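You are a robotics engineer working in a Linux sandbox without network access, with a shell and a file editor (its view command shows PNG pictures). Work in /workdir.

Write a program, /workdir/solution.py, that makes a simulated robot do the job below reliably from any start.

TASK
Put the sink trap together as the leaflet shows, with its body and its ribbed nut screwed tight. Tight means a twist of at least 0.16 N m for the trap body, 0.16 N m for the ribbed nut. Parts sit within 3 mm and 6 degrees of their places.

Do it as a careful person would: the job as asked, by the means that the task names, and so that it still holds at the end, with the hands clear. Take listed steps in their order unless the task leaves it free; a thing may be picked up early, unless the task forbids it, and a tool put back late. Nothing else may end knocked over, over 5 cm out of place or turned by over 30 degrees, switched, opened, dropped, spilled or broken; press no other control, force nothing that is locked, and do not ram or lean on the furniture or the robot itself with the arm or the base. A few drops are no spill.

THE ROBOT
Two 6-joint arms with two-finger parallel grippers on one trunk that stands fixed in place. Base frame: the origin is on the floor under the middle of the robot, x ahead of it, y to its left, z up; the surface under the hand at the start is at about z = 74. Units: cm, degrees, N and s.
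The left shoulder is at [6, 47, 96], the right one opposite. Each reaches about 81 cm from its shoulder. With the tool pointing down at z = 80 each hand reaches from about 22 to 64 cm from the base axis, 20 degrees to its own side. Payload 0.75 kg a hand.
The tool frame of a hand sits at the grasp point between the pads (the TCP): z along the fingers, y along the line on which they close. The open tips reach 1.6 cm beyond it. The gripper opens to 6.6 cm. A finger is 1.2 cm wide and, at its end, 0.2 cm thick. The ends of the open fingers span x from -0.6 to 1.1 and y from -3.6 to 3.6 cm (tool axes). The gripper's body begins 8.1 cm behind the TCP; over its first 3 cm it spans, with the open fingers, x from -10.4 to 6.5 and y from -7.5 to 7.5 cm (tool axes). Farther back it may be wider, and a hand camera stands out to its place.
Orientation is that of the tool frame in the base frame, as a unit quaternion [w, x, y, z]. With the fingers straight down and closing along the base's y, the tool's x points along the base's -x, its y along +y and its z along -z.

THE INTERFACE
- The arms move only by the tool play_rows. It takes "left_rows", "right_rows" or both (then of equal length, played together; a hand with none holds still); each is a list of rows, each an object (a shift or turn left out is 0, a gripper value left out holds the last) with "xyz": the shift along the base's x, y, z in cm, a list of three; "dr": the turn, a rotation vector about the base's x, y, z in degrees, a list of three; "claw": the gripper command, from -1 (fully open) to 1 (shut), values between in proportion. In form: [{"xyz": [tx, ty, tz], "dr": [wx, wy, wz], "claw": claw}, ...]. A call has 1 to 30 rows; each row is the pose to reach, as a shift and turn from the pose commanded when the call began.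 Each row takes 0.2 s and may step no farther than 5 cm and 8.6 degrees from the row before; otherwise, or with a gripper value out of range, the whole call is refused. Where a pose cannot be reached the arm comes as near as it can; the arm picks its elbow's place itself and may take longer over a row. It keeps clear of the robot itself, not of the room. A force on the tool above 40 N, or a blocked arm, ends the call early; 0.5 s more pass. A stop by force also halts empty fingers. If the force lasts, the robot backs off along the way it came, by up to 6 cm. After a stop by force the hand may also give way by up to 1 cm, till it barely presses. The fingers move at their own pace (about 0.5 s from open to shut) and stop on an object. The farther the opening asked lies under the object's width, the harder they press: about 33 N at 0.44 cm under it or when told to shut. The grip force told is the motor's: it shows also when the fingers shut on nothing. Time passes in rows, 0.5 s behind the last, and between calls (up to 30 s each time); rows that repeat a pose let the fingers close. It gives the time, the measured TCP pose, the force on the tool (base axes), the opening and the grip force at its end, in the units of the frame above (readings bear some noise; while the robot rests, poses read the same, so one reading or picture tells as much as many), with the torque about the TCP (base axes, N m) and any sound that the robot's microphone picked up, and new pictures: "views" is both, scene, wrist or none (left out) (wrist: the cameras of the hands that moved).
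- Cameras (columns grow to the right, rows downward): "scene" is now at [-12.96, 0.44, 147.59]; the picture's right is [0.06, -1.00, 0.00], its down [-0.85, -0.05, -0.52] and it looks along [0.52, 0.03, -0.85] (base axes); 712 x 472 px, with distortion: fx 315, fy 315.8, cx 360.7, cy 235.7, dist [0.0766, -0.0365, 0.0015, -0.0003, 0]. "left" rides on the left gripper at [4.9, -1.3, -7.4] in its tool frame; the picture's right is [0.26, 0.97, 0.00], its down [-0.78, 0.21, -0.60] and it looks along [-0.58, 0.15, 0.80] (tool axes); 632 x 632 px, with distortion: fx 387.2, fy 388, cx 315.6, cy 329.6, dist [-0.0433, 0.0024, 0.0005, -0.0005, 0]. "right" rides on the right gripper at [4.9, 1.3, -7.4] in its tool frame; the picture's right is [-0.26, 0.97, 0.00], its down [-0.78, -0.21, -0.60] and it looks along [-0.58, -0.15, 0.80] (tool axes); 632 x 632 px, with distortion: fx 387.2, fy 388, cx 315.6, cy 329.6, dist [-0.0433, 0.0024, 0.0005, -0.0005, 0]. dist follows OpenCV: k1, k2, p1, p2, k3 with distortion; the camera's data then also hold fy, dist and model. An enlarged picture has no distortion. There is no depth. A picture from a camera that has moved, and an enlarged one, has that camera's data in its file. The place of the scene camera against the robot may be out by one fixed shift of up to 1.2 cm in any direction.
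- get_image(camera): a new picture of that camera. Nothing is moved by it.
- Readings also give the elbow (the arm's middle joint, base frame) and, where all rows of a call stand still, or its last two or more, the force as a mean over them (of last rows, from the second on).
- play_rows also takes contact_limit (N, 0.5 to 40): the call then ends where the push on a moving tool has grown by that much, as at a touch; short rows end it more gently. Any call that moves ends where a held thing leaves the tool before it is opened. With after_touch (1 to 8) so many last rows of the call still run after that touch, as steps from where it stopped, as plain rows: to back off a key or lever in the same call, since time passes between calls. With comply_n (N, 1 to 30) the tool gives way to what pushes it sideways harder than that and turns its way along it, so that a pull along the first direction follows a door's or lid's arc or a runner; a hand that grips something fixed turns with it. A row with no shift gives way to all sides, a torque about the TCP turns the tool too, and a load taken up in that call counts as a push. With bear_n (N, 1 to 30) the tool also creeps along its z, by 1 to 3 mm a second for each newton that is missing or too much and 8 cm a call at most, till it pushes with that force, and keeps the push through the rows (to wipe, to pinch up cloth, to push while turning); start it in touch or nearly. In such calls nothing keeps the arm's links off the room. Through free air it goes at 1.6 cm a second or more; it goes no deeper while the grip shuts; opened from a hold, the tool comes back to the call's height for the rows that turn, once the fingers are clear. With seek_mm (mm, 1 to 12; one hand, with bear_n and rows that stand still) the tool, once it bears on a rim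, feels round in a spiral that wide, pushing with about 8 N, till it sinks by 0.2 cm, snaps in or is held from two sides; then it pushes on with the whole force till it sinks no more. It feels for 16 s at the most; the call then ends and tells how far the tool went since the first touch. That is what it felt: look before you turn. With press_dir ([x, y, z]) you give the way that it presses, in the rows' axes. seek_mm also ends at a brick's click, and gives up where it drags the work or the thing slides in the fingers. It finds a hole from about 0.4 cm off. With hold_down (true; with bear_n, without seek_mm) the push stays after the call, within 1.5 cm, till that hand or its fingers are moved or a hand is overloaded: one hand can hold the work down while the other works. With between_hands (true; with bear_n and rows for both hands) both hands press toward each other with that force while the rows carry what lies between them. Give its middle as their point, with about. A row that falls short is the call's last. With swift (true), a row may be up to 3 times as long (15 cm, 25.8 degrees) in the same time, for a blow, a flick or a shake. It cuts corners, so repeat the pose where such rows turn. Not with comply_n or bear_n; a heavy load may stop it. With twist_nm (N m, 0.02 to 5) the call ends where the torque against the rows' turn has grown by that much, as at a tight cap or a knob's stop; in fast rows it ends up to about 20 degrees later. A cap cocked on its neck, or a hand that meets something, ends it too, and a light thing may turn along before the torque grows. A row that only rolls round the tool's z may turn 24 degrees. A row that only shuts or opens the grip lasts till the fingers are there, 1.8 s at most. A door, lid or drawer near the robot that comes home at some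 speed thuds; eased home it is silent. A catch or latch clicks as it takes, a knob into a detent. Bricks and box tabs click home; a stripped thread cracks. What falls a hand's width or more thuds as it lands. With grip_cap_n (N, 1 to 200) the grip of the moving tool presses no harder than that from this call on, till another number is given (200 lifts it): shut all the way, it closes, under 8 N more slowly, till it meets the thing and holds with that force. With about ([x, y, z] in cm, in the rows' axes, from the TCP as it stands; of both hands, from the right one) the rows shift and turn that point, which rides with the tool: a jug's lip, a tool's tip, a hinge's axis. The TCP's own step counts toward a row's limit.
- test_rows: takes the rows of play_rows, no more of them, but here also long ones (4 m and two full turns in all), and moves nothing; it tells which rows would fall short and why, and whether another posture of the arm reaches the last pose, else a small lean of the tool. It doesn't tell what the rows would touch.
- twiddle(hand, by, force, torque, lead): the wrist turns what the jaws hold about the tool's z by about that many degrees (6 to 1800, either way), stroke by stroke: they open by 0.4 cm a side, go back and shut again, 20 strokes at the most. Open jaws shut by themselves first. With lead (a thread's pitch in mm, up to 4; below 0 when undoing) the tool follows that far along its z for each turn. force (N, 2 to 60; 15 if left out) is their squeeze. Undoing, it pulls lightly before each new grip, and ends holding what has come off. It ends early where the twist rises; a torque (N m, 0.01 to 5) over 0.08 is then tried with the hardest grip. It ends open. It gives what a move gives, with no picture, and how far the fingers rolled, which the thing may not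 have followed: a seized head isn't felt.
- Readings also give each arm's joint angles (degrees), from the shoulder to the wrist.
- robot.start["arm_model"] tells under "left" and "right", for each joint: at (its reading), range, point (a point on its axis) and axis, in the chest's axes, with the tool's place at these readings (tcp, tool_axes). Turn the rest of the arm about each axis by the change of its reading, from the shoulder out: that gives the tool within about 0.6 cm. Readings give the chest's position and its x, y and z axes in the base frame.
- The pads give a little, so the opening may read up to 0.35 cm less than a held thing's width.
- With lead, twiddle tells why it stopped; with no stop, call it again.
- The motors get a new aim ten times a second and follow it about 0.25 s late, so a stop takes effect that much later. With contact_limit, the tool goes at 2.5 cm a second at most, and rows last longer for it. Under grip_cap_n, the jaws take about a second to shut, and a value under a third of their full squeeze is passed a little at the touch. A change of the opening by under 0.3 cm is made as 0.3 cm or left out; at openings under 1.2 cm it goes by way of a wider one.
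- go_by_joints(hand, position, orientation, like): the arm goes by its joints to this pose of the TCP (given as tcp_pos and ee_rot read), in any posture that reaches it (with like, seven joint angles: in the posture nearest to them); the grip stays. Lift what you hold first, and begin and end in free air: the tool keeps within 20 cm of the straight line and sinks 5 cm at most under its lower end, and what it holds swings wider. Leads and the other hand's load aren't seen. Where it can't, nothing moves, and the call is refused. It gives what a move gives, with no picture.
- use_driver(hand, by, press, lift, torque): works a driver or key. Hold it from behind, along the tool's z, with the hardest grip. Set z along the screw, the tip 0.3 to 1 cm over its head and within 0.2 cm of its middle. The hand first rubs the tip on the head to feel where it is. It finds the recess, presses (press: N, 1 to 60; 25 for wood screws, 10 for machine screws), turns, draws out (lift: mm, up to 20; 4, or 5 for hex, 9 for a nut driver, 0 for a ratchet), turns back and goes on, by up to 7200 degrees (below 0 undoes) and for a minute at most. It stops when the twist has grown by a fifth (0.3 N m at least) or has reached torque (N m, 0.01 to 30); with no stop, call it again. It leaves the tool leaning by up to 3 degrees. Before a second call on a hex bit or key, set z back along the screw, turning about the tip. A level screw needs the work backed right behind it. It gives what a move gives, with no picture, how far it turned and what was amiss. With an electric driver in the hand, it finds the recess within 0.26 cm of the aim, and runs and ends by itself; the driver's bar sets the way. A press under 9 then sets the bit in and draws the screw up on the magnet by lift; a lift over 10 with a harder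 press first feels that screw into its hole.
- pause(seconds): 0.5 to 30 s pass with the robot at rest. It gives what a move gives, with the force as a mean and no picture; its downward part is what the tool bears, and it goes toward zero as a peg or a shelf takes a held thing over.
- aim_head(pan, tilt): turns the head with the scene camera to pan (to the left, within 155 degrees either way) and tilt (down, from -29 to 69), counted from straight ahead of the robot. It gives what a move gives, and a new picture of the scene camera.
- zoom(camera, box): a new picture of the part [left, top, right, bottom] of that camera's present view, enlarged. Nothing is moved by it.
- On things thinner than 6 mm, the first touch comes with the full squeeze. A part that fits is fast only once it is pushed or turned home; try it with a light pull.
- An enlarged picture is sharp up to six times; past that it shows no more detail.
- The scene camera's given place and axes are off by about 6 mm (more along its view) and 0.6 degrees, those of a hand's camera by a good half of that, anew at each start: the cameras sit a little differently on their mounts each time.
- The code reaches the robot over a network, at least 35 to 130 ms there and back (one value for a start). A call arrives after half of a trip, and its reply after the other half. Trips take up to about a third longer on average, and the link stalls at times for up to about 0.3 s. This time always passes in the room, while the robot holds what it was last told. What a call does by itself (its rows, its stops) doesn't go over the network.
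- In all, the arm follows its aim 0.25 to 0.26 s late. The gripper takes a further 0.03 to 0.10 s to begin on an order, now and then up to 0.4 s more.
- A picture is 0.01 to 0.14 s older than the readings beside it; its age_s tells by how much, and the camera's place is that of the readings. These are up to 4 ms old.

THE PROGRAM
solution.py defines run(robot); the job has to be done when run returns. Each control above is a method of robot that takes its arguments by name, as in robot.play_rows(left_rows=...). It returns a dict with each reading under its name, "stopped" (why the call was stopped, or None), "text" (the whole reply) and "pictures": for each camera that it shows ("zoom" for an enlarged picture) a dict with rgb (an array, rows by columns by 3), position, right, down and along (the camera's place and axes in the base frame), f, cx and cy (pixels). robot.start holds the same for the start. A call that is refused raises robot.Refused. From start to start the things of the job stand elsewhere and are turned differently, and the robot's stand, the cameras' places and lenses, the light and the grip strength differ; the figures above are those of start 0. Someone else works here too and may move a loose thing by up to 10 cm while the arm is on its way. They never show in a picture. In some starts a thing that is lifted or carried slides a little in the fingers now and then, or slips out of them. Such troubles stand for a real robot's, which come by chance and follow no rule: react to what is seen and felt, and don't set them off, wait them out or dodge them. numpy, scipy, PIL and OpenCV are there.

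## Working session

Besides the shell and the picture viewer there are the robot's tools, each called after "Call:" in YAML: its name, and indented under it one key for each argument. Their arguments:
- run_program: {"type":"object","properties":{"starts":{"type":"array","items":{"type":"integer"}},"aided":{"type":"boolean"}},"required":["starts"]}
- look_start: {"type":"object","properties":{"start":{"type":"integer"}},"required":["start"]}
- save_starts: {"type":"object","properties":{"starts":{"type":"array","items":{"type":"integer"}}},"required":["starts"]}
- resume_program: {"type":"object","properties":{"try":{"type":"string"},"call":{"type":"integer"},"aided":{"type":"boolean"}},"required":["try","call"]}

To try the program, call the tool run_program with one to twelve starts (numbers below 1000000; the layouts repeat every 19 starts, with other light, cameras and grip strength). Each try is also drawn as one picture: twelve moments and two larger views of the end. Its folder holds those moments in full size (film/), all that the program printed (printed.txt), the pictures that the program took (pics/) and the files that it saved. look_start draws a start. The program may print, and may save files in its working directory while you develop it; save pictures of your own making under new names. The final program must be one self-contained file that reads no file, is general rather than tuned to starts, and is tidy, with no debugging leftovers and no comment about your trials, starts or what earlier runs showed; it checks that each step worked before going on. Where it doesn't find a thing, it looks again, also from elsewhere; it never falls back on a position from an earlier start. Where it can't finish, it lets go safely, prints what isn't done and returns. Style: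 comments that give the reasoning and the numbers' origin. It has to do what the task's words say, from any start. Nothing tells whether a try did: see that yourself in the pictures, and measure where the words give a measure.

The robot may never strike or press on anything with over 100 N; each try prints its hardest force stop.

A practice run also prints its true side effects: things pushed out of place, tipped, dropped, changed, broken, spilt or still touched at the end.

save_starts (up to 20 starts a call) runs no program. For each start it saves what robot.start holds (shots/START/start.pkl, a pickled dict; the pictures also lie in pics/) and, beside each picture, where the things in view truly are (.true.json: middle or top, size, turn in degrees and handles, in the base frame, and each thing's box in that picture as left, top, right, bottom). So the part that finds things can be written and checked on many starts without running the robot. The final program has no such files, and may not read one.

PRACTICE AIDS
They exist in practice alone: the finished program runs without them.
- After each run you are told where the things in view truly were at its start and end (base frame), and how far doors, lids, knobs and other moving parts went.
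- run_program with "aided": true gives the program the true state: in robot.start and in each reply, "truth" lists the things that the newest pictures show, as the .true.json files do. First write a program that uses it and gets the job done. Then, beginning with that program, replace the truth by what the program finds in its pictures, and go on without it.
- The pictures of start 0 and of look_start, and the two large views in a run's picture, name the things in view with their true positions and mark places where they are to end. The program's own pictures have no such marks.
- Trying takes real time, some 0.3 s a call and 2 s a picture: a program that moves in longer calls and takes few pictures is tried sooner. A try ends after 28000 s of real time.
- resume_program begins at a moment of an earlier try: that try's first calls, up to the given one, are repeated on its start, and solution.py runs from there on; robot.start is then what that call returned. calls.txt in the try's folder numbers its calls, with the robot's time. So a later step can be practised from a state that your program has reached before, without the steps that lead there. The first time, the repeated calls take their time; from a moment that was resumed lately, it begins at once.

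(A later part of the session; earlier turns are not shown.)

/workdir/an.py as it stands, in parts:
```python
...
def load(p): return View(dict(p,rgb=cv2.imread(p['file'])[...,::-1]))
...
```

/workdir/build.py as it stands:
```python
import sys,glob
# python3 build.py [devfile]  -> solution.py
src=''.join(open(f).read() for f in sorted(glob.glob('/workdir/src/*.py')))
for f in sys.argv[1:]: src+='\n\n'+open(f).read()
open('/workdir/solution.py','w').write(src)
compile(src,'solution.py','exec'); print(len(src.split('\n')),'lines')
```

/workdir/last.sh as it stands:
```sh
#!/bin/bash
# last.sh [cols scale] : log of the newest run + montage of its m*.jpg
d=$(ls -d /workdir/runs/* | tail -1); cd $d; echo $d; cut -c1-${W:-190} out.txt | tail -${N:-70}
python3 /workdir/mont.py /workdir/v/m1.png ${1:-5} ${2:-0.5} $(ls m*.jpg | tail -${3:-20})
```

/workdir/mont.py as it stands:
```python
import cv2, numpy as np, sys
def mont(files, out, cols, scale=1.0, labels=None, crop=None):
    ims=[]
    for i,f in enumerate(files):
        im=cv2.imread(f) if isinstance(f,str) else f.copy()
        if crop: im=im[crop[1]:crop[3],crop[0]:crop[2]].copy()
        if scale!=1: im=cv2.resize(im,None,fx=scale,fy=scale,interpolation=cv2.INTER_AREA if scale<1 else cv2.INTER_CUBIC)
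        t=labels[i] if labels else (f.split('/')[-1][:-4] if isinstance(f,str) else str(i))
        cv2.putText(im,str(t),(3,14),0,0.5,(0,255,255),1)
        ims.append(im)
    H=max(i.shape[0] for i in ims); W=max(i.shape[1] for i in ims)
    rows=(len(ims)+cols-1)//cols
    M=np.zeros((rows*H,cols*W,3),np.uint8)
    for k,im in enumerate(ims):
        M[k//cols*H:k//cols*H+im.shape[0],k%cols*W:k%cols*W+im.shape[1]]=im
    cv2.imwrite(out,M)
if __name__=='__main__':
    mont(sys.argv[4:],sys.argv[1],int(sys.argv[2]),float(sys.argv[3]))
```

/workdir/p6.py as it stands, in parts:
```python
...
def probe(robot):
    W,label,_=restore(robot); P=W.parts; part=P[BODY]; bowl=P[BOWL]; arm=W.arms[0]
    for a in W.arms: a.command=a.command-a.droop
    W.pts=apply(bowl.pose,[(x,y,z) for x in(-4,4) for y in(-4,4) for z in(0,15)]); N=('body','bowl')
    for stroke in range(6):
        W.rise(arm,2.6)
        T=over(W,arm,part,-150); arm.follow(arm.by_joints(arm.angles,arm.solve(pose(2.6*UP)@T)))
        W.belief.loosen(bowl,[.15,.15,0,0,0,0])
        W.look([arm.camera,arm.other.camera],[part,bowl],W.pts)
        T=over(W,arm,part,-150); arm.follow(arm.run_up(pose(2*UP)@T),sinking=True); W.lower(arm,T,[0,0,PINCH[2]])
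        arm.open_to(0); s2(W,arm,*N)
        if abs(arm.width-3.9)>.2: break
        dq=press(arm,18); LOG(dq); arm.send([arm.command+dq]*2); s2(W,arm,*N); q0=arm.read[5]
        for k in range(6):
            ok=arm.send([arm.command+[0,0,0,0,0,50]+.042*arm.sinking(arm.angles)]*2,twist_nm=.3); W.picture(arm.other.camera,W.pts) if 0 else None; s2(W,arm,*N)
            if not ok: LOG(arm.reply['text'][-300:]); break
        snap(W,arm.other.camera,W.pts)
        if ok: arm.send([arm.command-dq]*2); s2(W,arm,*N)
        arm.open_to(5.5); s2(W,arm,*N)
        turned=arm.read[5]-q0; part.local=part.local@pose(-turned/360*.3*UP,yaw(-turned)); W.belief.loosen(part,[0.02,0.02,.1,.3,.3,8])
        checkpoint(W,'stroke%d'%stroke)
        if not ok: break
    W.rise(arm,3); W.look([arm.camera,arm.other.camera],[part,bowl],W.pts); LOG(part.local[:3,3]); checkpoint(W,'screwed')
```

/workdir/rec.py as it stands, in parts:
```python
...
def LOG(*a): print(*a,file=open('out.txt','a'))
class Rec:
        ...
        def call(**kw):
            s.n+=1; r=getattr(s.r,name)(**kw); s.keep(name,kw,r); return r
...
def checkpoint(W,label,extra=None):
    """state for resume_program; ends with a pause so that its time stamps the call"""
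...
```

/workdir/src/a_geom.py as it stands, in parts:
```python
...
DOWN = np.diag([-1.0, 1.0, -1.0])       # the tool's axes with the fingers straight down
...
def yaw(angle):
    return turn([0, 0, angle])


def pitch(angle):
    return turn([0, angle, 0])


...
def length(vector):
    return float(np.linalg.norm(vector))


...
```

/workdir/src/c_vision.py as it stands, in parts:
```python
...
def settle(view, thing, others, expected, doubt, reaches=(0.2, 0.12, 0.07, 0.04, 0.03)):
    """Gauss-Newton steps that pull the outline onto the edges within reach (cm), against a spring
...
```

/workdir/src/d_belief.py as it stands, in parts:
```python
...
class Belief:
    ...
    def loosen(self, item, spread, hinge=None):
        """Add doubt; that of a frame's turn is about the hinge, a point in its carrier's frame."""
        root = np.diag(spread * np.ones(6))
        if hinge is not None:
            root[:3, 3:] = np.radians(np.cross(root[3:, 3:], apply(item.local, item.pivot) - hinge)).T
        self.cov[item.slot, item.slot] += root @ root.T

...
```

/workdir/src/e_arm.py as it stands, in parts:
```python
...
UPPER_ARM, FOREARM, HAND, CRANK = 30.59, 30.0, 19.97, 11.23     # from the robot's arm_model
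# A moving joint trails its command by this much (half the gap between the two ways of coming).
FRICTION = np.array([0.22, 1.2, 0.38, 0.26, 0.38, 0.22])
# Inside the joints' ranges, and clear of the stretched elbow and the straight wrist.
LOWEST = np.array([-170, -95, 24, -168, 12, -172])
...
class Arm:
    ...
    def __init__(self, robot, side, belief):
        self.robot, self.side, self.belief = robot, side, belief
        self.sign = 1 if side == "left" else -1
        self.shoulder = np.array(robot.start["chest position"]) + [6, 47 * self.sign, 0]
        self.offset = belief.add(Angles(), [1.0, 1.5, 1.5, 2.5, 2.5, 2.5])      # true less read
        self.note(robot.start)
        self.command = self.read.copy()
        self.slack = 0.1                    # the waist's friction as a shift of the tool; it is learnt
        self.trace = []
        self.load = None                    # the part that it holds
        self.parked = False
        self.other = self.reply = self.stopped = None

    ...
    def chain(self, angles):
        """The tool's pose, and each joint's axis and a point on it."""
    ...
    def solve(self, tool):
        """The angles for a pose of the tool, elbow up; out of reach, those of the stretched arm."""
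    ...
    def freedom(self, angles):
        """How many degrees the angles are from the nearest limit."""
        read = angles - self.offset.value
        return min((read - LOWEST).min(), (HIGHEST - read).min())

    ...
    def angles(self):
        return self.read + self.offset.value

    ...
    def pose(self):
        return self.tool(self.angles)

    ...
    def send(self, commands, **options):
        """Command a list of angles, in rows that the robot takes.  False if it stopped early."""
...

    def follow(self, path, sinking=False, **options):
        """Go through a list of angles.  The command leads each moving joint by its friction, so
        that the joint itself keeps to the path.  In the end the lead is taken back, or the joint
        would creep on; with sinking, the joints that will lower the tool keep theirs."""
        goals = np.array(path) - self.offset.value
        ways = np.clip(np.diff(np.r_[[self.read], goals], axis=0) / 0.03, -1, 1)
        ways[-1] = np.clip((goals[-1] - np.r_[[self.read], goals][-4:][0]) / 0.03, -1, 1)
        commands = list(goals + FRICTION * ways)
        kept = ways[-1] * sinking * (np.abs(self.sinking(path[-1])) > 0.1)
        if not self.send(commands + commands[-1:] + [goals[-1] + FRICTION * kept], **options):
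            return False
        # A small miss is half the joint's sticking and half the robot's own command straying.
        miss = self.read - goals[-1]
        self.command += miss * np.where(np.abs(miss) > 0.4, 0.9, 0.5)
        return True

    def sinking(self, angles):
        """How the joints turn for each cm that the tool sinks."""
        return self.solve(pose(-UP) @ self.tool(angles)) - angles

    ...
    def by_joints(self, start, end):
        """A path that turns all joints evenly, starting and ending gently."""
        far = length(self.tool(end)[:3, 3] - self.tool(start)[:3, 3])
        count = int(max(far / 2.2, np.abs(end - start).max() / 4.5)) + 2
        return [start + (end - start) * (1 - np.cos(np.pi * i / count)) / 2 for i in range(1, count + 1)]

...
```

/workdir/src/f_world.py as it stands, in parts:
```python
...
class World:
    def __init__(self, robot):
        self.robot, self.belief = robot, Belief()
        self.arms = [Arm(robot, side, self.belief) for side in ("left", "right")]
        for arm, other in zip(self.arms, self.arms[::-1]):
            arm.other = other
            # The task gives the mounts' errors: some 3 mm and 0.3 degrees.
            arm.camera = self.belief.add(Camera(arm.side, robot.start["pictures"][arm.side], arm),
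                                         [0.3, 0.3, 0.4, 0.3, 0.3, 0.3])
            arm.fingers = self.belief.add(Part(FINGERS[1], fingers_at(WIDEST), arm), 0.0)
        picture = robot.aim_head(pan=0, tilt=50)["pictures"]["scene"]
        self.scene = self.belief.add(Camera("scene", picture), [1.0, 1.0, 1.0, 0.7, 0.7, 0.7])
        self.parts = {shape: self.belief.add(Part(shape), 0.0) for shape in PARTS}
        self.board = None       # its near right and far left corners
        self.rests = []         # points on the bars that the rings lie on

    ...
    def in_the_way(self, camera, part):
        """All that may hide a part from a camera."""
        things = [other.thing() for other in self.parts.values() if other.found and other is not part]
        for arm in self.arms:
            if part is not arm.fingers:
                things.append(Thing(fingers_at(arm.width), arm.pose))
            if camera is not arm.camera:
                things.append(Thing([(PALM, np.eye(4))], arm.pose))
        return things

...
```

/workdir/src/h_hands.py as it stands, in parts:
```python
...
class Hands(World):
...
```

```bash
cd /workdir && cat > p7.py <<'E'
def probe(robot):
    W=Hands(robot); rng=np.random.default_rng(1); out=[]
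    for arm in W.arms:
        r=robot.start; s=arm.side
        arm.call(robot.go_by_joints,hand=s,position=r[s+'_tcp_pos'],orientation=r[s+'_ee_rot']); before=arm.command.copy(); LOG('gbj',arm.read-before,arm.reply['time_s'])
    for arm in W.arms:
        for k in range(14):
            while True:
                T=pose([rng.uniform(28,50),arm.sign*rng.uniform(8,45),rng.uniform(93,104)],yaw(rng.uniform(-120,120))@pitch(-rng.uniform(0,45))@DOWN); q=arm.solve(T)
                if arm.freedom(q)>8 and abs(q[3])<70: break
            res=[]
            arm.send(arm.by_joints(arm.command,q-2*FRICTION-1))
            for sg in (1,-1):
                if sg<0: arm.send(list(np.linspace(q,q+2*FRICTION+1.5,4)))
                arm.send(list(np.linspace(arm.command,q,5))+[q]); res.append(arm.command-arm.read)
            out.append((arm.side,q,*res)); LOG(arm.side,q.round(0),'mid',(res[0]+res[1])/2,'half',(res[0]-res[1])/2,arm.stopped or '')
        arm.send(arm.by_joints(arm.command,arm.solve(pose([30,36*arm.sign,105],DOWN))))
    pickle.dump(out,open('droop.pkl','wb'))
E
python3 build.py rec.py pc.py p7.py
```

```text
1347 lines
```

Call:
run_program:
  starts: [19,20,21]
  aided: true

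```text
start 19: the program ran to its end; ended at 302 s after 124 calls; force stops 0; side effects: none; picture: runs/029_start19/film.png
truly, at the start (base frame, cm): dirt basket middle [37.0, 23.5, 78.2], turned -110.0 degrees; trap seal middle [29.5, 11.5, 75.8], turned -90.0 degrees; inlet pipe middle [50.6, 2.9, 79.0], turned 33.0 degrees; pipe washer middle [29.5, -18.5, 75.9], turned -90.0 degrees; waste socket middle [49.8, -4.6, 76.8], turned 69.0 degrees; waste grid middle [39.1, -20.7, 75.7], turned 122.0 degrees; waste stopper middle [40.8, -41.9, 76.4], turned 60.0 degrees; trap body middle [37.2, 7.7, 77.4], turned -85.0 degrees; ribbed nut middle [48.6, -31.0, 75.9], turned 177.0 degrees; trap bowl middle [42.0, -3.5, 77.6], turned -90.0 degrees; prep board middle [38.0, -3.5, 74.8], turned -90.0 degrees; leaflet middle [67.9, 5.2, 87.3], turned -92.0 degrees
truly, at the end (base frame, cm): dirt basket middle [37.0, 23.5, 78.2], turned -110.0 degrees; trap seal middle [29.5, 11.5, 75.8], turned -90.0 degrees; inlet pipe middle [50.6, 2.9, 79.0], turned 33.0 degrees; pipe washer middle [29.5, -18.5, 75.9], turned -90.0 degrees; waste socket middle [49.8, -4.6, 76.8], turned 69.0 degrees; waste grid middle [39.1, -20.7, 75.7], turned 122.0 degrees; waste stopper middle [40.8, -41.9, 76.4], turned 60.0 degrees; trap body middle [37.2, 7.7, 77.4], turned -85.0 degrees; ribbed nut middle [48.6, -31.0, 75.9], turned 177.0 degrees; trap bowl middle [42.0, -3.5, 77.6], turned -90.0 degrees; prep board middle [38.0, -3.5, 74.8], turned -90.0 degrees

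start 20: the program ran to its end; ended at 303 s after 124 calls; force stops 0; side effects: none; picture: runs/029_start20/film.png
truly, at the start (base frame, cm): dirt basket middle [45.5, 9.1, 78.2], turned 125.0 degrees; trap seal middle [29.5, 16.5, 75.8], turned -90.0 degrees; inlet pipe middle [51.0, 40.2, 79.0], turned 58.0 degrees; pipe washer middle [29.5, -13.5, 75.9], turned -90.0 degrees; waste socket middle [52.3, -27.9, 76.8], turned -42.0 degrees; waste grid middle [30.1, 0.6, 75.7], turned -37.0 degrees; waste stopper middle [30.3, -20.6, 76.4], turned 95.0 degrees; trap body middle [49.1, 17.2, 77.4], turned 6.0 degrees; ribbed nut middle [28.4, -29.5, 75.9], turned 14.0 degrees; trap bowl middle [42.0, 1.5, 77.6], turned -90.0 degrees; prep board middle [38.0, 1.5, 74.8], turned -90.0 degrees; leaflet middle [68.3, 0.1, 87.3], turned -98.0 degrees
truly, at the end (base frame, cm): dirt basket middle [45.5, 9.1, 78.2], turned 125.0 degrees; trap seal middle [29.5, 16.5, 75.8], turned -90.0 degrees; inlet pipe middle [51.0, 40.2, 79.0], turned 58.0 degrees; pipe washer middle [29.5, -13.5, 75.9], turned -90.0 degrees; waste socket middle [52.3, -27.9, 76.8], turned -42.0 degrees; waste grid middle [30.1, 0.6, 75.7], turned -37.0 degrees; waste stopper middle [30.3, -20.6, 76.4], turned 95.0 degrees; trap body middle [49.1, 17.2, 77.4], turned 6.0 degrees; ribbed nut middle [28.4, -29.5, 75.9], turned 14.0 degrees

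start 21: the program ran to its end; ended at 302 s after 124 calls; force stops 0; side effects: none; picture: runs/029_start21/film.png
truly, at the start (base frame, cm): dirt basket middle [39.8, 22.8, 78.2], turned 151.0 degrees; trap seal middle [34.5, 6.5, 75.8], turned -90.0 degrees; inlet pipe middle [56.2, -3.0, 79.0], turned -78.0 degrees; pipe washer middle [34.5, -23.5, 75.9], turned -90.0 degrees; waste socket middle [42.4, -47.5, 76.8], turned -65.0 degrees; waste grid middle [55.4, -38.7, 75.7], turned 102.0 degrees; waste stopper middle [35.2, -14.9, 76.4], turned -168.0 degrees; trap body middle [56.4, 21.6, 77.4], turned -147.0 degrees; ribbed nut middle [43.8, -38.8, 75.9], turned 164.0 degrees; trap bowl middle [47.0, -8.5, 77.6], turned -90.0 degrees; prep board middle [43.0, -8.5, 74.8], turned -90.0 degrees; leaflet middle [70.8, -16.8, 87.3], turned -91.0 degrees
truly, at the end (base frame, cm): dirt basket middle [39.8, 22.8, 78.2], turned 151.0 degrees; trap seal middle [34.5, 6.5, 75.8], turned -90.0 degrees; inlet pipe middle [56.2, -3.0, 79.0], turned -78.0 degrees; pipe washer middle [34.5, -23.5, 75.9], turned -90.0 degrees; waste socket middle [42.4, -47.5, 76.8], turned -65.0 degrees; waste grid middle [55.4, -38.7, 75.7], turned 102.0 degrees; waste stopper middle [35.2, -14.9, 76.4], turned -168.0 degrees; trap body middle [56.4, 21.6, 77.4], turned -147.0 degrees; ribbed nut middle [43.8, -38.8, 75.9], turned 164.0 degrees; trap bowl middle [47.0, -8.5, 77.6], turned -90.0 degrees; prep board middle [43.0, -8.5, 74.8], turned -90.0 degrees
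```

```bash
cd /workdir && for d in $(ls -d runs/* | tail -3); do echo $d; cat $d/out.txt; done | cut -c1-170
```

```text
runs/029_start19
gbj [-0.03  0.34  0.02  0.15  0.    0.04] 1.9
gbj [-0.    0.14  0.    0.09  0.02 -0.  ] 2.7
left [ -14.    4.  109.   12.   75. -125.] mid [ 0.04 -1.02 -0.24  0.27  0.05 -0.04] half [0.1  0.88 0.23 0.14 0.36 0.34] 
left [-15.  -5. 112.   1.  72. -27.] mid [-0.01 -0.94 -0.07  0.05 -0.29 -0.15] half [0.2  0.67 0.42 0.02 0.24 0.35] 
left [ -32.   17.   86.   14.   80. -104.] mid [-0.09 -1.26 -0.32  0.12  0.02  0.04] half [0.09 1.17 0.2  0.13 0.29 0.09] 
left [-45.  15.  87.  -6.  67.  28.] mid [-0.11 -1.39 -0.2  -0.02 -0.2  -0.24] half [0.26 1.13 0.19 0.04 0.26 0.33] 
left [ -8.   8. 111. -51.  58. 100.] mid [-0.01 -0.98 -0.42 -0.34  0.03  0.1 ] half [0.2  0.86 0.4  0.1  0.08 0.3 ] 
left [ -56.   36.   53.   24.  105. -118.] mid [ 0.05 -1.78  0.04  0.25 -0.3  -0.05] half [0.15 1.04 0.3  0.09 0.19 0.1 ] 
left [  6.  -8. 120. -41.  56.  83.] mid [ 0.01 -0.76 -0.29 -0.24 -0.13  0.14] half [0.17 0.9  0.2  0.13 0.29 0.05] 
left [-14.  -3. 110. -39.  64.  85.] mid [-0.04 -0.85 -0.38 -0.21  0.02  0.07] half [0.24 0.9  0.25 0.2  0.47 0.2 ] 
left [-19.   8. 102.   9.  71. -95.] mid [ 0.13 -1.01 -0.17  0.01 -0.12  0.17] half [0.12 0.95 0.21 0.15 0.25 0.29] 
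left [ -31.  -14.  115.   18.   91. -123.] mid [ 0.02 -0.77 -0.28  0.21 -0.09  0.19] half [0.04 0.6  0.45 0.22 0.2  0.07] 
left [ -67.   37.   55.   34.  107. -115.] mid [-0.02 -1.37 -0.39  0.12 -0.1  -0.08] half [0.11 1.15 0.39 0.14 0.16 0.08] 
left [-47. -20. 121.  15.  57. -35.] mid [-0.03 -0.73 -0.19  0.14 -0.09 -0.16] half [-0.07  0.68  0.4   0.37  0.15 -0.19] 
left [ -53.   -3.  108.   29.  102. -132.] mid [ 0.1  -1.   -0.06  0.22 -0.04  0.1 ] half [0.02 0.69 0.42 0.19 0.33 0.16] 
left [-30.   5. 101. -31.  48.  55.] mid [ 0.1  -1.03 -0.28 -0.35 -0.16  0.41] half [ 0.12  0.87  0.23  0.32  0.38 -0.06] 
right [ 30. -22. 135. -14.  60.  66.] mid [-0.27 -0.54 -0.33  0.02 -0.19 -0.23] half [0.29 0.82 0.36 0.04 0.42 0.31] 
right [ 43.  38.  50.  -4. 103. 161.] mid [ 0.01 -1.79 -0.22  0.02 -0.13  0.09] half [ 0.08  1.43 -0.07  0.02  0.17  0.13] 
right [ 62.  21.  79. -33.  82.  96.] mid [ 0.   -1.39 -0.53 -0.3   0.07 -0.  ] half [ 0.08  1.22  0.21  0.21  0.25 -0.13] 
right [ 33.  -7. 112.  -1.  38.   1.] mid [-0.11 -0.87 -0.45  0.07 -0.03 -0.12] half [ 0.23  0.84  0.28 -0.34  0.31  0.61] 
right [ 26.   2. 109.  12.  69. -97.] mid [-0.07 -1.05 -0.43  0.02  0.15  0.  ] half [0.19 0.85 0.46 0.05 0.1  0.35] 
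right [ 50.   4. 110.  12.  35. -22.] mid [ 0.05 -1.23 -0.17 -0.13 -0.17  0.15] half [ 0.21  1.15  0.17 -0.17  0.33  0.35] 
right [ 47. -11. 121.  -3.  50.   9.] mid [-0.   -0.82 -0.24  0.02 -0.18 -0.13] half [ 0.19  0.86  0.5  -0.09  0.06  0.22] 
right [ 22.  -7. 110. -18.  66.  60.] mid [-0.16 -0.9  -0.19  0.   -0.12 -0.07] half [0.16 1.05 0.07 0.06 0.43 0.28] 
right [ 55.  25.  77. -14.  83. 109.] mid [-0.04 -1.38 -0.15 -0.1  -0.13  0.12] half [0.19 1.21 0.25 0.1  0.34 0.15] 
right [ 16. -19. 121.  32.  57. -62.] mid [-0.06 -0.63 -0.53  0.11  0.08 -0.07] half [-0.05  0.83  0.37  0.2   0.37 -0.22] 
right [ 19.  -1.  99.  11.  61. -30.] mid [-0.2  -0.94 -0.55  0.33  0.1  -0.3 ] half [0.18 0.97 0.29 0.08 0.24 0.18] 
right [ 51.   6. 106. -15.  85. 142.] mid [-0.05 -1.12 -0.23 -0.05  0.06 -0.16] half [0.25 0.98 0.35 0.03 0.37 0.22] 
right [37. 21. 70. -3. 83. 31.] mid [-0.03 -1.71  0.15 -0.04 -0.32 -0.04] half [0.09 1.1  0.42 0.21 0.31 0.08] 
right [ 27.  26.  71.   5.  79. -57.] mid [-0.06 -1.44 -0.26 -0.   -0.09  0.  ] half [-0.01  1.33  0.24  0.2   0.15 -0.04] 
runs/029_start20
gbj [ 0.02  0.18  0.09  0.03 -0.01  0.01] 2.0
gbj [-0.03  0.08  0.04  0.02  0.01 -0.02] 2.8
left [ -14.    4.  109.   12.   75. -125.] mid [-0.05 -0.87 -0.43  0.05  0.05 -0.04] half [0.06 0.84 0.57 0.28 0.18 0.03] 
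left [-15.  -5. 112.   1.  72. -27.] mid [-0.06 -0.84 -0.33 -0.02 -0.13 -0.  ] half [ 0.25  0.67  0.44 -0.02  0.09  0.49] 
left [ -32.   17.   86.   14.   80. -104.] mid [ 0.1  -1.3  -0.39 -0.06 -0.14  0.06] half [0.12 1.08 0.42 0.15 0.3  0.  ] 
left [-45.  15.  87.  -6.  67.  28.] mid [-0.02 -1.19 -0.37  0.03 -0.14  0.12] half [0.25 1.32 0.13 0.1  0.48 0.27] 
left [ -8.   8. 111. -51.  58. 100.] mid [-0.02 -1.11 -0.29 -0.38 -0.05 -0.07] half [ 0.24  1.    0.29  0.26  0.42 -0.04] 
left [ -56.   36.   53.   24.  105. -118.] mid [-0.1  -1.7  -0.06  0.19 -0.35 -0.19] half [0.18 1.1  0.45 0.13 0.18 0.12] 
left [  6.  -8. 120. -41.  56.  83.] mid [-0.05 -0.82 -0.38 -0.01  0.03 -0.19] half [0.06 0.88 0.41 0.18 0.08 0.  ] 
left [-14.  -3. 110. -39.  64.  85.] mid [ 0.   -0.97 -0.41 -0.09  0.03 -0.06] half [0.2  0.94 0.37 0.09 0.27 0.1 ] 
left [-19.   8. 102.   9.  71. -95.] mid [ 0.18 -1.04 -0.29 -0.13  0.07 -0.01] half [0.1  0.97 0.36 0.   0.18 0.06] 
left [ -31.  -14.  115.   18.   91. -123.] mid [-0.01 -0.78 -0.32  0.16  0.03  0.12] half [0.25 0.74 0.47 0.13 0.32 0.34] 
left [ -67.   37.   55.   34.  107. -115.] mid [ 0.06 -1.52 -0.5   0.15  0.07 -0.15] half [0.13 1.34 0.12 0.18 0.5  0.18] 
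left [-47. -20. 121.  15.  57. -35.] mid [ 0.01 -0.76 -0.42  0.18 -0.05  0.07] half [0.19 0.79 0.42 0.07 0.25 0.22] 
left [ -53.   -3.  108.   29.  102. -132.] mid [-0.05 -0.87 -0.37  0.26  0.16  0.02] half [0.2  0.82 0.49 0.17 0.25 0.27] 
left [-30.   5. 101. -31.  48.  55.] mid [-0.03 -1.06 -0.54 -0.15  0.03  0.08] half [0.11 0.93 0.49 0.09 0.15 0.05] 
right [ 30. -22. 135. -14.  60.  66.] mid [ 0.05 -0.55 -0.29 -0.07 -0.19 -0.06] half [0.18 0.94 0.25 0.17 0.43 0.18] 
right [ 43.  38.  50.  -4. 103. 161.] mid [ 0.07 -1.71 -0.26 -0.17 -0.11  0.07] half [0.13 1.28 0.41 0.08 0.08 0.13] 
right [ 62.  21.  79. -33.  82.  96.] mid [-0.03 -1.46 -0.2  -0.18 -0.22 -0.04] half [0.1  1.19 0.36 0.35 0.26 0.13] 
right [ 33.  -7. 112.  -1.  38.   1.] mid [-0.02 -1.03 -0.24  0.07 -0.09 -0.09] half [ 0.15  0.87  0.49 -0.03  0.2   0.17] 
right [ 26.   2. 109.  12.  69. -97.] mid [-0.02 -0.91 -0.42  0.2   0.09 -0.11] half [0.21 0.99 0.38 0.02 0.25 0.33] 
right [ 50.   4. 110.  12.  35. -22.] mid [-0.07 -1.07 -0.3   0.27 -0.22 -0.35] half [ 0.21  1.11  0.42 -0.2   0.14  0.48] 
right [ 47. -11. 121.  -3.  50.   9.] mid [-0.01 -0.8  -0.33  0.   -0.15  0.05] half [0.2  0.8  0.5  0.01 0.25 0.33] 
right [ 22.  -7. 110. -18.  66.  60.] mid [-0.04 -0.89 -0.32 -0.12 -0.12 -0.07] half [0.2  0.91 0.4  0.11 0.29 0.2 ] 
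right [ 55.  25.  77. -14.  83. 109.] mid [-0.01 -1.28 -0.47 -0.01 -0.01  0.1 ] half [0.15 1.2  0.43 0.11 0.26 0.14] 
right [ 16. -19. 121.  32.  57. -62.] mid [-0.11 -0.7  -0.45  0.35  0.04 -0.19] half [ 0.2   0.88  0.29 -0.05  0.33  0.15] 
right [ 19.  -1.  99.  11.  61. -30.] mid [-0.12 -0.9  -0.51  0.25 -0.07 -0.15] half [ 0.18  1.07  0.34 -0.04  0.41  0.44] 
right [ 51.   6. 106. -15.  85. 142.] mid [ 0.01 -1.08 -0.2  -0.24 -0.15 -0.05] half [ 0.06  0.98  0.45  0.15  0.24 -0.1 ] 
right [37. 21. 70. -3. 83. 31.] mid [-0.08 -1.42 -0.2   0.05 -0.26 -0.04] half [0.1  1.33 0.28 0.15 0.39 0.11] 
right [ 27.  26.  71.   5.  79. -57.] mid [-0.11 -1.29 -0.62  0.29  0.19 -0.04] half [0.19 1.33 0.3  0.09 0.31 0.18] 
runs/029_start21
gbj [ 0.01 -0.08  1.   -0.07 -0.32 -0.  ] 2.0
gbj [-0.01  0.06 -0.09 -0.    0.08 -0.  ] 2.8
left [ -14.    4.  109.   12.   75. -125.] mid [-0.05 -0.98 -0.37  0.   -0.   -0.04] half [ 0.25  0.88  0.53  0.02 -0.01  0.31] 
left [-15.  -5. 112.   1.  72. -27.] mid [-0.1  -0.68 -0.37 -0.05 -0.12 -0.24] half [-0.    0.91  0.12  0.06  0.39  0.15] 
left [ -32.   17.   86.   14.   80. -104.] mid [ 0.06 -1.22 -0.21 -0.05 -0.07 -0.04] half [ 0.14  0.99  0.29 -0.01  0.3   0.11] 
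left [-45.  15.  87.  -6.  67.  28.] mid [-0.08 -1.08 -0.59 -0.06  0.11  0.03] half [ 0.01  1.15 -0.06  0.08  0.46 -0.05] 
left [ -8.   8. 111. -51.  58. 100.] mid [-0.03 -0.99 -0.47 -0.09  0.09 -0.2 ] half [-0.02  0.75  0.34  0.2   0.13 -0.11] 
left [ -56.   36.   53.   24.  105. -118.] mid [ 0.04 -1.82  0.3   0.01 -0.22 -0.2 ] half [0.12 1.33 0.02 0.23 0.36 0.1 ] 
left [  6.  -8. 120. -41.  56.  83.] mid [-0.23 -0.87 -0.29 -0.05 -0.08 -0.28] half [0.11 0.72 0.52 0.32 0.12 0.16] 
left [-14.  -3. 110. -39.  64.  85.] mid [-0.09 -0.77 -0.4  -0.33 -0.21  0.04] half [0.16 0.93 0.48 0.06 0.1  0.09] 
left [-19.   8. 102.   9.  71. -95.] mid [ 0.22 -1.09 -0.18 -0.24 -0.07  0.31] half [0.29 0.91 0.39 0.15 0.18 0.47] 
left [ -31.  -14.  115.   18.   91. -123.] mid [-0.05 -0.69 -0.38  0.07 -0.04 -0.14] half [0.08 0.7  0.27 0.22 0.26 0.09] 
left [ -67.   37.   55.   34.  107. -115.] mid [ 0.   -1.58  0.01  0.16  0.02 -0.12] half [0.15 0.94 0.48 0.1  0.01 0.05] 
left [-47. -20. 120.  15.  57. -35.] mid [ 0.1  -0.79 -0.18 -0.08  0.06  0.21] half [0.18 0.62 0.37 0.17 0.13 0.18] 
left [ -53.   -3.  108.   29.  102. -132.] mid [-0.02 -1.   -0.12  0.12  0.07  0.01] half [0.19 0.77 0.45 0.21 0.04 0.13] 
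left [-30.   5. 101. -31.  48.  55.] mid [-0.01 -0.84 -0.66 -0.14 -0.04 -0.  ] half [ 0.16  1.02  0.35  0.08  0.16 -0.02] 
right [ 30. -22. 135. -14.  60.  66.] mid [-0.09 -0.71 -0.42  0.05  0.05 -0.13] half [ 0.42  0.73  0.53 -0.11  0.21  0.52] 
right [ 43.  38.  50.  -4. 103. 161.] mid [ 0.06 -1.65 -0.34 -0.03 -0.02  0.07] half [ 0.19  1.03  0.78  0.16 -0.03  0.22] 
right [ 62.  21.  79. -33.  82.  96.] mid [ 0.1  -1.19 -0.54 -0.17  0.04 -0.01] half [0.03 1.27 0.3  0.13 0.21 0.04] 
right [ 33.  -7. 112.  -1.  38.   1.] mid [-0.18 -0.84 -0.58  0.55  0.01 -0.71] half [0.15 0.66 0.54 0.1  0.3  0.1 ] 
right [ 26.   2. 109.  12.  69. -97.] mid [-0.06 -0.97 -0.31  0.1   0.04 -0.02] half [0.23 0.74 0.35 0.01 0.39 0.22] 
right [ 50.   4. 110.  12.  35. -22.] mid [-0.11 -1.   -0.57  0.33  0.06 -0.26] half [ 0.28  1.02  0.34 -0.15  0.24  0.54] 
right [ 47. -11. 121.  -3.  50.   9.] mid [-0.03 -0.85 -0.2   0.24 -0.27 -0.11] half [0.1  0.72 0.34 0.09 0.39 0.1 ] 
right [ 22.  -7. 110. -18.  66.  60.] mid [ 0.12 -0.95 -0.24 -0.17 -0.15  0.06] half [-0.08  0.71  0.52  0.3   0.18 -0.29] 
right [ 55.  25.  77. -14.  83. 109.] mid [-0.1  -1.37 -0.31 -0.24 -0.21 -0.04] half [ 0.08  1.2   0.32  0.04  0.31 -0.08] 
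right [ 16. -19. 121.  32.  57. -62.] mid [-0.03 -0.65 -0.5   0.15  0.13  0.15] half [0.32 0.84 0.23 0.04 0.25 0.35] 
right [ 19.  -1.  99.  11.  61. -30.] mid [-0.07 -1.1  -0.31  0.16 -0.24 -0.06] half [0.06 0.87 0.35 0.02 0.31 0.01] 
right [ 51.   6. 106. -15.  85. 142.] mid [-0.13 -1.1  -0.17 -0.04 -0.18 -0.15] half [0.19 0.89 0.48 0.06 0.21 0.11] 
right [37. 21. 70. -3. 83. 31.] mid [ 0.07 -1.31 -0.3   0.04 -0.12  0.03] half [-0.01  1.23  0.3   0.21  0.33 -0.05] 
right [ 27.  26.  71.   5.  79. -57.] mid [-0.03 -0.98 -0.95  0.1   0.04 -0.16] half [ 0.09  1.33 -0.02  0.14  0.48  0.09] 
```

```bash
cd /workdir && cat > t10.py <<'E'
import pickle,glob,numpy as np
np.set_printoptions(precision=3,suppress=True,linewidth=200)
D=[d for f in sorted(glob.glob('runs/029*/droop.pkl')) for d in pickle.load(open(f,'rb'))]
q=np.array([d[1] for d in D]); a=np.array([d[2] for d in D]); b=np.array([d[3] for d in D]); mid=(a+b)/2; half=(a-b)/2
r=np.radians
re=30.59*np.sin(r(q[:,1]+11.23)); rw=re+30*np.sin(r(q[:,1]+q[:,2]))
f=r(q[:,1]+q[:,2]); hx=np.cos(f)*np.sin(r(q[:,4]))*np.cos(r(q[:,3]))+np.sin(f)*np.cos(r(q[:,4])); rt=rw+20*hx
one=np.ones(len(q))
def fit(y,X,n):
    X=np.array(X).T; c=np.linalg.lstsq(X,y,rcond=None)[0]; print(n,c,'res',(y-X@c).std().round(3),'raw',y.std().round(3))
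fit(mid[:,1],[one,re,rw,rt],'sh mid'); fit(mid[:,1],[re,rw,rt],'sh mid'); fit(mid[:,1],[re,rw],'sh mid'); fit(mid[:,1],[one,rw],'sh mid');fit(mid[:,1],[rw],'sh mid')
fit(half[:,1],[one,re,rw,rt],'sh half'); fit(half[:,1],[one,rw],'sh half'); fit(half[:,1],[one,re,rt],'sh half')
fit(mid[:,2],[one,rt-re],'el mid'); fit(mid[:,2],[rt-re],'el mid'); fit(half[:,2],[one,rt-re],'el half')
fit(mid[:,3],[one,np.sin(r(q[:,3]))*np.sin(r(q[:,4]))],'fr mid'); fit(mid[:,4],[one,hx],'wp mid')
print(mid.mean(0),mid.std(0)); print(half.mean(0),half.std(0))
print(np.corrcoef((mid-mid.mean(0))[:,[0,2,3,4,5]].T))
E
python3 t10.py
```

```text
sh mid [ 0.366  0.008 -0.04  -0.   ] res 0.114 raw 0.305
sh mid [-0.005 -0.027 -0.   ] res 0.115 raw 0.305
sh mid [-0.005 -0.027] res 0.115 raw 0.305
sh mid [ 0.151 -0.033] res 0.114 raw 0.305
sh mid [-0.029] res 0.119 raw 0.305
sh half [ 0.108 -0.002  0.014  0.009] res 0.114 raw 0.202
sh half [0.271 0.019] res 0.121 raw 0.202
sh half [0.491 0.012 0.01 ] res 0.114 raw 0.202
el mid [ 0.04  -0.012] res 0.17 raw 0.18
el mid [-0.011] res 0.17 raw 0.18
el half [ 0.403 -0.002] res 0.145 raw 0.145
fr mid [0.022 0.379] res 0.129 raw 0.178
wp mid [-0.062 -0.01 ] res 0.122 raw 0.122
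[-0.025 -1.068 -0.321  0.017 -0.063 -0.041] [0.083 0.305 0.18  0.178 0.122 0.153]
[0.147 0.968 0.343 0.101 0.255 0.156] [0.09  0.202 0.145 0.12  0.12  0.174]
[[ 1.     0.256 -0.332 -0.019  0.618]
 [ 0.256  1.    -0.097 -0.602  0.129]
 [-0.332 -0.097  1.     0.173 -0.49 ]
 [-0.019 -0.602  0.173  1.     0.017]
 [ 0.618  0.129 -0.49   0.017  1.   ]]
```

```bash
cd /workdir
python3 - <<'E'
s=open('src/e_arm.py').read()
s=s.replace("""# A moving joint trails its command by this much (half the gap between the two ways of coming).
FRICTION = np.array([0.22, 1.2, 0.38, 0.26, 0.38, 0.22])
""","")
a=s.index("    def follow(self"); b=s.index("    def sinking(self")
s=s[:a]+'''    def settle(self):
        """Rows count from a commanded pose that the robot doesn't tell; this sets it to the read one."""
        axes = Rotation.from_matrix(self.read_pose[:3, :3]).as_quat()
        self.command = self.read.copy()
        self.call(self.robot.go_by_joints, hand=self.side, position=self.read_pose[:3, 3].tolist(),
                  orientation=np.roll(axes, 1).tolist())

    def lead(self, angles, ways):
        """By how much the command has to lie beyond joints that turn these ways (-1 to 1).  The
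        sag and the friction were measured by coming to many postures from both sides."""
        reach = length((self.chain(angles)[2][3] - self.shoulder)[:2])
        sideways = np.prod(np.sin(np.radians(angles[3:5])))
        sag = np.array([0, 0.03 * reach, 0.33, -0.38 * sideways, 0.06, 0])
        return np.array([0.18, 0.27 + 0.019 * reach, 0.36, 0.18, 0.3, 0.2]) * ways - sag

    def follow(self, path, sinking=False, **options):
        """Go through a list of angles.  The command leads each moving joint by its friction, so
        that the joint itself keeps to the path.  In the end the lead is taken back, or the joint
        would creep on; with sinking, the joints that will lower the tool keep theirs."""
        goals = np.array(path) - self.offset.value
        ways = np.clip(np.diff(np.r_[[self.read], goals], axis=0) / 0.03, -1, 1)
        ways[-1] = np.clip((goals[-1] - np.r_[[self.read], goals][-4:][0]) / 0.03, -1, 1)
        kept = ways[-1] * sinking * (np.abs(self.sinking(path[-1])) > 0.1)
        commands = [goal + self.lead(goal, way) for goal, way in zip(goals, ways)]
        done = self.send(commands + commands[-1:] + [goals[-1] + self.lead(goals[-1], kept)], **options)
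        if done and np.abs(self.read - goals[-1]).max() > 2.5:      # it is held up, or out of reach
            self.settle()
            self.stopped, done = "it fell short", False
        return done

'''+s[b:]
s=s.replace("""        self.command = self.read.copy()
        self.slack""","""        self.command = self.read.copy()     # the angles that the robot is commanding
        self.slack""")
open('src/e_arm.py','w').write(s)
s=open('src/f_world.py').read()
s=s.replace("""        picture = robot.aim_head(""","""        for arm in self.arms:
            arm.settle()
        picture = robot.aim_head(""")
open('src/f_world.py','w').write(s)
s=open('p6.py').read()
s=s.replace("for a in W.arms: a.command=a.command-a.droop","for a in W.arms: a.settle()")
s=s.replace("for k in range(6):\n            ok=arm.send([arm.command+[0,0,0,0,0,50]+.042*","for k in range(3):\n            ok=arm.send([arm.command+[0,0,0,0,0,100]+.083*")
s=s.replace("twist_nm=.3","twist_nm=.25").replace("checkpoint(W,'stroke%d'%stroke)","W.belief.loosen(bowl,[.2,.2,0,0,0,0])")
open('p6.py','w').write(s)
E
python3 build.py rec.py pc.py p6.py
```

```text
1369 lines
```

Call:
resume_program:
  try: "024_start19"
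  call: 173
  aided: true

```text
start 19: the program ran to its end; ended at 447 s after 81 calls; force stops 0; side effects: none; picture: runs/030_start19/film.png
truly, at the start (base frame, cm): dirt basket middle [37.0, 23.5, 78.2], turned -110.0 degrees; trap seal middle [29.5, 11.5, 75.8], turned -90.0 degrees; inlet pipe middle [50.6, 2.9, 79.0], turned 33.0 degrees; pipe washer middle [29.5, -18.5, 75.9], turned -90.0 degrees; waste socket middle [49.8, -4.6, 76.8], turned 69.0 degrees; waste grid middle [39.1, -20.7, 75.7], turned 122.0 degrees; waste stopper middle [40.8, -41.9, 76.4], turned 60.0 degrees; trap body middle [37.2, 7.7, 77.4], turned -85.0 degrees; ribbed nut middle [48.6, -31.0, 75.9], turned 177.0 degrees; trap bowl middle [42.0, -3.5, 77.6], turned -90.0 degrees; prep board middle [38.0, -3.5, 74.8], turned -90.0 degrees; leaflet middle [67.9, 5.2, 87.3], turned -92.0 degrees
truly, at the end (base frame, cm): trap seal middle [33.7, -0.8, 79.2], turned 113.0 degrees; inlet pipe middle [50.6, 2.9, 79.0], turned 33.0 degrees; pipe washer middle [29.5, -18.5, 75.9], turned -90.0 degrees; waste socket middle [49.8, -4.6, 76.8], turned 69.0 degrees; waste grid middle [39.1, -20.7, 75.7], turned 122.0 degrees; waste stopper middle [40.8, -41.9, 76.4], turned 60.0 degrees; trap body middle [33.6, -2.3, 83.4], turned -97.0 degrees; ribbed nut middle [48.6, -31.0, 75.9], turned 177.0 degrees; trap bowl middle [33.8, -0.8, 77.6], turned -70.0 degrees; prep board middle [38.0, -3.5, 74.8], turned -90.0 degrees; leaflet middle [67.9, 5.2, 87.3], turned -92.0 degrees
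```

```bash
cd /workdir && W=230 N=100 ./last.sh 6 0.35 18 | sed 's/tau \[[^]]* \(-\?[0-9.]*\) *\]/tau \1/' | grep -v ' m .* bowl'
```

```text
/workdir/runs/030_start19
   m 179 left body + 0.67/1 [ 0.02 -0.03 -0.  ] rot 0.1 lean 0.3 [34.02 -1.04 80.31]
   m 179 right body + 0.69/4 [-0.03  0.   -0.  ] rot 0.0 lean 0.3 [33.98 -1.03 80.3 ]
   glide 185 True -5,4,-185(0|4) 0,-5,-111(13|4) -3,-7,-80(0|4) 7,8,-32(7|4) 4,6,-15(1|3) END 2,-9,6 slack 0.09
  q5 -150.6 p [34.05 -1.04 88.28] F [-5.02  8.57  1.15] tau -0.07 lag [-0.02 -0.29 -0.42 -0.    0.08 -0.03] 3.84  (-55.0, 0, 80.3, '') (-58.0, 0, 74.8, [33.9, -1.1])
[ 0.    2.18  1.33 -0.   -0.    0.  ]
  q5 -150.6 p [34.04 -1.02 88.23] F [ 0.2 -0.7 20.4] tau  lag [-0.01  1.64  1.28 -0.02 -0.32 -0.03] 3.84  (-55.0, 0, 80.3, '') (-58.0, 0, 74.8, [33.9, -1.0])
  q5 -51.0 p [34.01 -0.99 88.11] F [ 4.9 -8.7 25.4] tau -0.03 lag [ 0.02  1.83  0.85 -0.06 -0.02  0.34] 3.84  (-155.0, 0, 80.2, '') (-59.0, 0, 74.8, [33.9, -1.0])
  q5 49.1 p [34.   -0.95 87.98] F [-0.4  0.2 20.1] tau -0.07 lag [ 0.03  1.94  0.56 -0.14  0.18  0.27] 3.84  (105.0, 0, 80.1, '') (-59.0, 0, 74.8, [33.9, -1.0])
  q5 149.0 p [33.98 -0.94 87.9 ] F [-4.9  8.5 16.5] tau -0.05 lag [ 0.01  2.    0.46 -0.04  0.23  0.38] 3.84  (5.0, 0, 80.0, '') (-60.0, 0, 74.8, [33.9, -1.0])
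  q5 149.4 p [34.   -0.96 87.92] F [-8.8 13.3 -0.2] tau -0.08 lag [ 0.02 -0.26 -0.69 -0.09  0.1   0.01] 3.84  (5.0, 0, 80.1, '') (-60.0, 0, 74.8, [33.9, -1.0])
  q5 149.4 p [34.01 -0.99 87.9 ] F [ 4.05 -6.68  1.87] tau -0.01 lag [ 0.01 -0.28 -0.69 -0.05  0.21 -0.  ] 5.54  (5.0, 0, 80.1, '') (-60.0, 0, 74.8, [33.9, -1.0])
   m 199 left body + 0.65/0 [-0.03  0.08 -0.03] rot 0.3 lean 0.2 [33.95 -0.99 80.03]
   m 199 right body + 0.74/1 [0.01 0.01 0.01] rot 0.1 lean 0.2 [33.95 -0.98 80.07]
   glide 205 True -0,-4,-194(0|4) -3,6,-113(4|4) -1,-0,-72(5|4) -2,-1,-45(8|4) -2,-3,-22(0|3) END 10,-1,18 slack 0.07
  q5 -150.8 p [33.94 -0.9  87.92] F [-1.15  2.56  3.27] tau -0.02 lag [-0.06 -0.48 -0.12  0.02 -0.23  0.12] 3.89  (5.0, 0, 80.1, '') (-60.0, 0, 74.8, [33.9, -1.0])
[ 0.    2.17  1.33 -0.   -0.   -0.  ]
  q5 -150.8 p [33.95 -0.88 87.9 ] F [-0.8  1.2 18.7] tau -0.02 lag [-0.09  1.73  1.09  0.02 -0.13  0.11] 3.89  (5.0, 0, 80.0, '') (-60.0, 0, 74.8, [33.9, -1.0])
  q5 -51.1 p [33.9  -0.84 87.78] F [-2.5  3.9 17.7] tau -0.08 lag [-0.01  1.94  0.63 -0.08  0.19  0.44] 3.89  (-95.0, 0, 80.0, '') (-61.0, 0, 74.8, [33.8, -0.9])
  q5 49.0 p [33.88 -0.85 87.66] F [  7.  -11.9  24.3] tau -0.11 lag [ 0.01  1.75  0.9  -0.12 -0.07  0.34] 3.88  (166.0, 0, 79.9, '') (-62.0, 0, 74.8, [33.8, -0.9])
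  q5 148.7 p [33.88 -0.82 87.57] F [ 5.8 -9.1 23.9] tau -0.07 lag [ 0.    1.85  0.71 -0.13  0.05  0.61] 3.88  (66.0, 0, 79.8, '') (-62.0, 0, 74.8, [33.8, -0.9])
  q5 149.2 p [33.88 -0.83 87.59] F [ 1.9 -1.6  4.3] tau -0.03 lag [-0.   -0.33 -0.56 -0.09 -0.02  0.12] 3.88  (66.0, 0, 79.8, '') (-62.0, 0, 74.8, [33.8, -0.9])
  q5 149.2 p [33.91 -0.86 87.58] F [ 4.45 -7.95  2.17] tau  lag [-0.   -0.35 -0.55 -0.12  0.08  0.07] 5.48  (66.0, 0, 79.8, '') (-62.0, 0, 74.8, [33.8, -0.9])
   m 219 left body + 0.64/1 [-0.08  0.11 -0.03] rot 0.8 lean 0.2 [33.87 -0.87 79.8 ]
   m 219 right body + 0.74/2 [ 0.02  0.03 -0.06] rot 0.1 lean 0.2 [33.9  -0.87 79.83]
   glide 224 True 11,-1,-174(18|4) -2,-1,-123(39|4) -12,0,-95(5|3) 7,4,-23(2|0) END 8,-1,3 slack 0.07
  q5 -150.5 p [33.86 -0.84 87.85] F [-3.79  6.39  2.85] tau 0.04 lag [ 0.02 -0.52 -0.1   0.05 -0.35 -0.16] 3.9  (66.0, 0, 79.8, '') (-62.0, 0, 74.8, [33.8, -0.9])
[ 0.    2.17  1.33 -0.   -0.   -0.  ]
  q5 -150.5 p [33.89 -0.82 87.8 ] F [  5.7 -11.   23.4] tau 0.02 lag [ 0.04  1.74  0.95 -0.12 -0.06 -0.14] 3.9  (66.0, 0, 79.8, '') (-62.0, 0, 74.8, [33.8, -0.9])
  q5 -50.9 p [33.9  -0.78 87.72] F [ 3.  -4.8 21.4] tau -0.03 lag [-0.02  1.76  0.93 -0.01 -0.13  0.25] 3.9  (-34.0, 0, 79.7, '') (-63.0, 0, 74.8, [33.8, -0.9])
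  q5 49.0 p [33.89 -0.75 87.63] F [-5.3  7.8 16.5] tau -0.05 lag [-0.02  1.76  0.91 -0.05 -0.19  0.35] 3.9  (-134.0, 0, 79.6, '') (-64.0, 0, 74.8, [33.8, -0.9])
  q5 148.7 p [33.85 -0.78 87.53] F [-4.8  9.4 16.7] tau -0.04 lag [ 0.05  1.86  0.69 -0.1   0.05  0.67] 3.9  (126.0, 0, 79.5, '') (-64.0, 0, 74.8, [33.8, -0.8])
  q5 149.1 p [33.86 -0.81 87.54] F [-1.2  2.2  4.7] tau -0.06 lag [ 0.03 -0.45 -0.35 -0.06 -0.15  0.27] 3.9  (126.0, 0, 79.6, '') (-64.0, 0, 74.8, [33.8, -0.9])
  q5 149.2 p [33.92 -0.82 87.51] F [ 4.33 -7.43  2.07] tau -0.01 lag [ 0.03 -0.46 -0.38 -0.15 -0.    0.17] 5.5  (126.0, 0, 79.6, '') (-64.0, 0, 74.8, [33.8, -0.9])
   m 238 left body + 0.63/0 [-0.03  0.06 -0.02] rot 0.2 lean 0.3 [33.86 -0.79 79.57]
   m 238 right body + 0.72/1 [-0.02  0.01 -0.03] rot 0.0 lean 0.3 [33.86 -0.81 79.58]
   glide 243 True -2,-1,-177(11|3) 7,-2,-117(24|4) -2,-1,-83(6|3) 6,-2,-32(0|1) END 8,-1,-1 slack 0.07
  q5 -150.7 p [33.81 -0.79 87.64] F [-4.18  7.17  2.28] tau 0.02 lag [ 0.02 -0.65  0.16 -0.02 -0.71  0.01] 3.85  (126.0, 0, 79.6, '') (-64.0, 0, 74.8, [33.8, -0.9])
[ 0.    2.16  1.32 -0.   -0.   -0.  ]
  q5 -150.7 p [33.82 -0.75 87.6 ] F [  7.7 -12.2  22.9] tau -0.02 lag [-0.01  1.77  0.92 -0.04 -0.21 -0.  ] 3.85  (126.0, 0, 79.5, '') (-64.0, 0, 74.8, [33.8, -0.9])
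  q5 -51.0 p [33.9  -0.77 87.52] F [  5.3 -10.6  24.9] tau -0.03 lag [-0.04  1.86  0.77 -0.11  0.08  0.34] 3.85  (26.0, 0, 79.5, '') (-65.0, 0, 74.8, [33.8, -0.8])
  q5 48.9 p [33.85 -0.78 87.42] F [  5.8 -10.3  25. ] tau -0.07 lag [ 0.04  1.85  0.76 -0.19  0.06  0.38] 3.84  (-74.0, 0, 79.4, '') (-66.0, 0, 74.8, [33.7, -0.8])
  q5 71.7 p [33.87 -0.81 87.41] F [ 6.  -9.7  3.5] tau 0.09 lag [0. 0. 0. 0. 0. 0.] 3.85 stopped in row 5 (le (-97.0, 0, 79.4, '') (-70.0, 0, 74.8, [33.8, -0.8])
ft joints allow a turn about the tool's z of: [100.0, -240.0]
chest position: [0.01, -0.01, 96.0]
chest axes: [[1.0, 0.0, 0.0], [0.0, 1.0, 0.0], [0.0, 0.0, 1.0]]
head pan, tilt: [-0.1, 50.1]
stopped in row 5 (left hand): the torque grew by the amount asked; the commanded pose is now the measured one
  q5 71.6 p [33.89 -0.83 87.39] F [ 4.9  -8.09  2.07] tau -0.01 lag [ 0.01  0.03 -0.1  -0.04  0.19  0.11] 5.54  (-97.0, 0, 79.4, '') (-70.0, 0, 74.8, [33.8, -0.8])
   m 253 left body + 0.59/1 [ 0.08  0.07 -0.01] rot 0.2 lean 0.3 [33.93 -0.72 79.39]
   m 253 right body + 0.71/2 [-0.05 -0.03 -0.07] rot 0.1 lean 0.4 [33.88 -0.72 79.41]
[-0.02 -0.06  4.62]
== checkpoint screwed t 446.5 n 254
```

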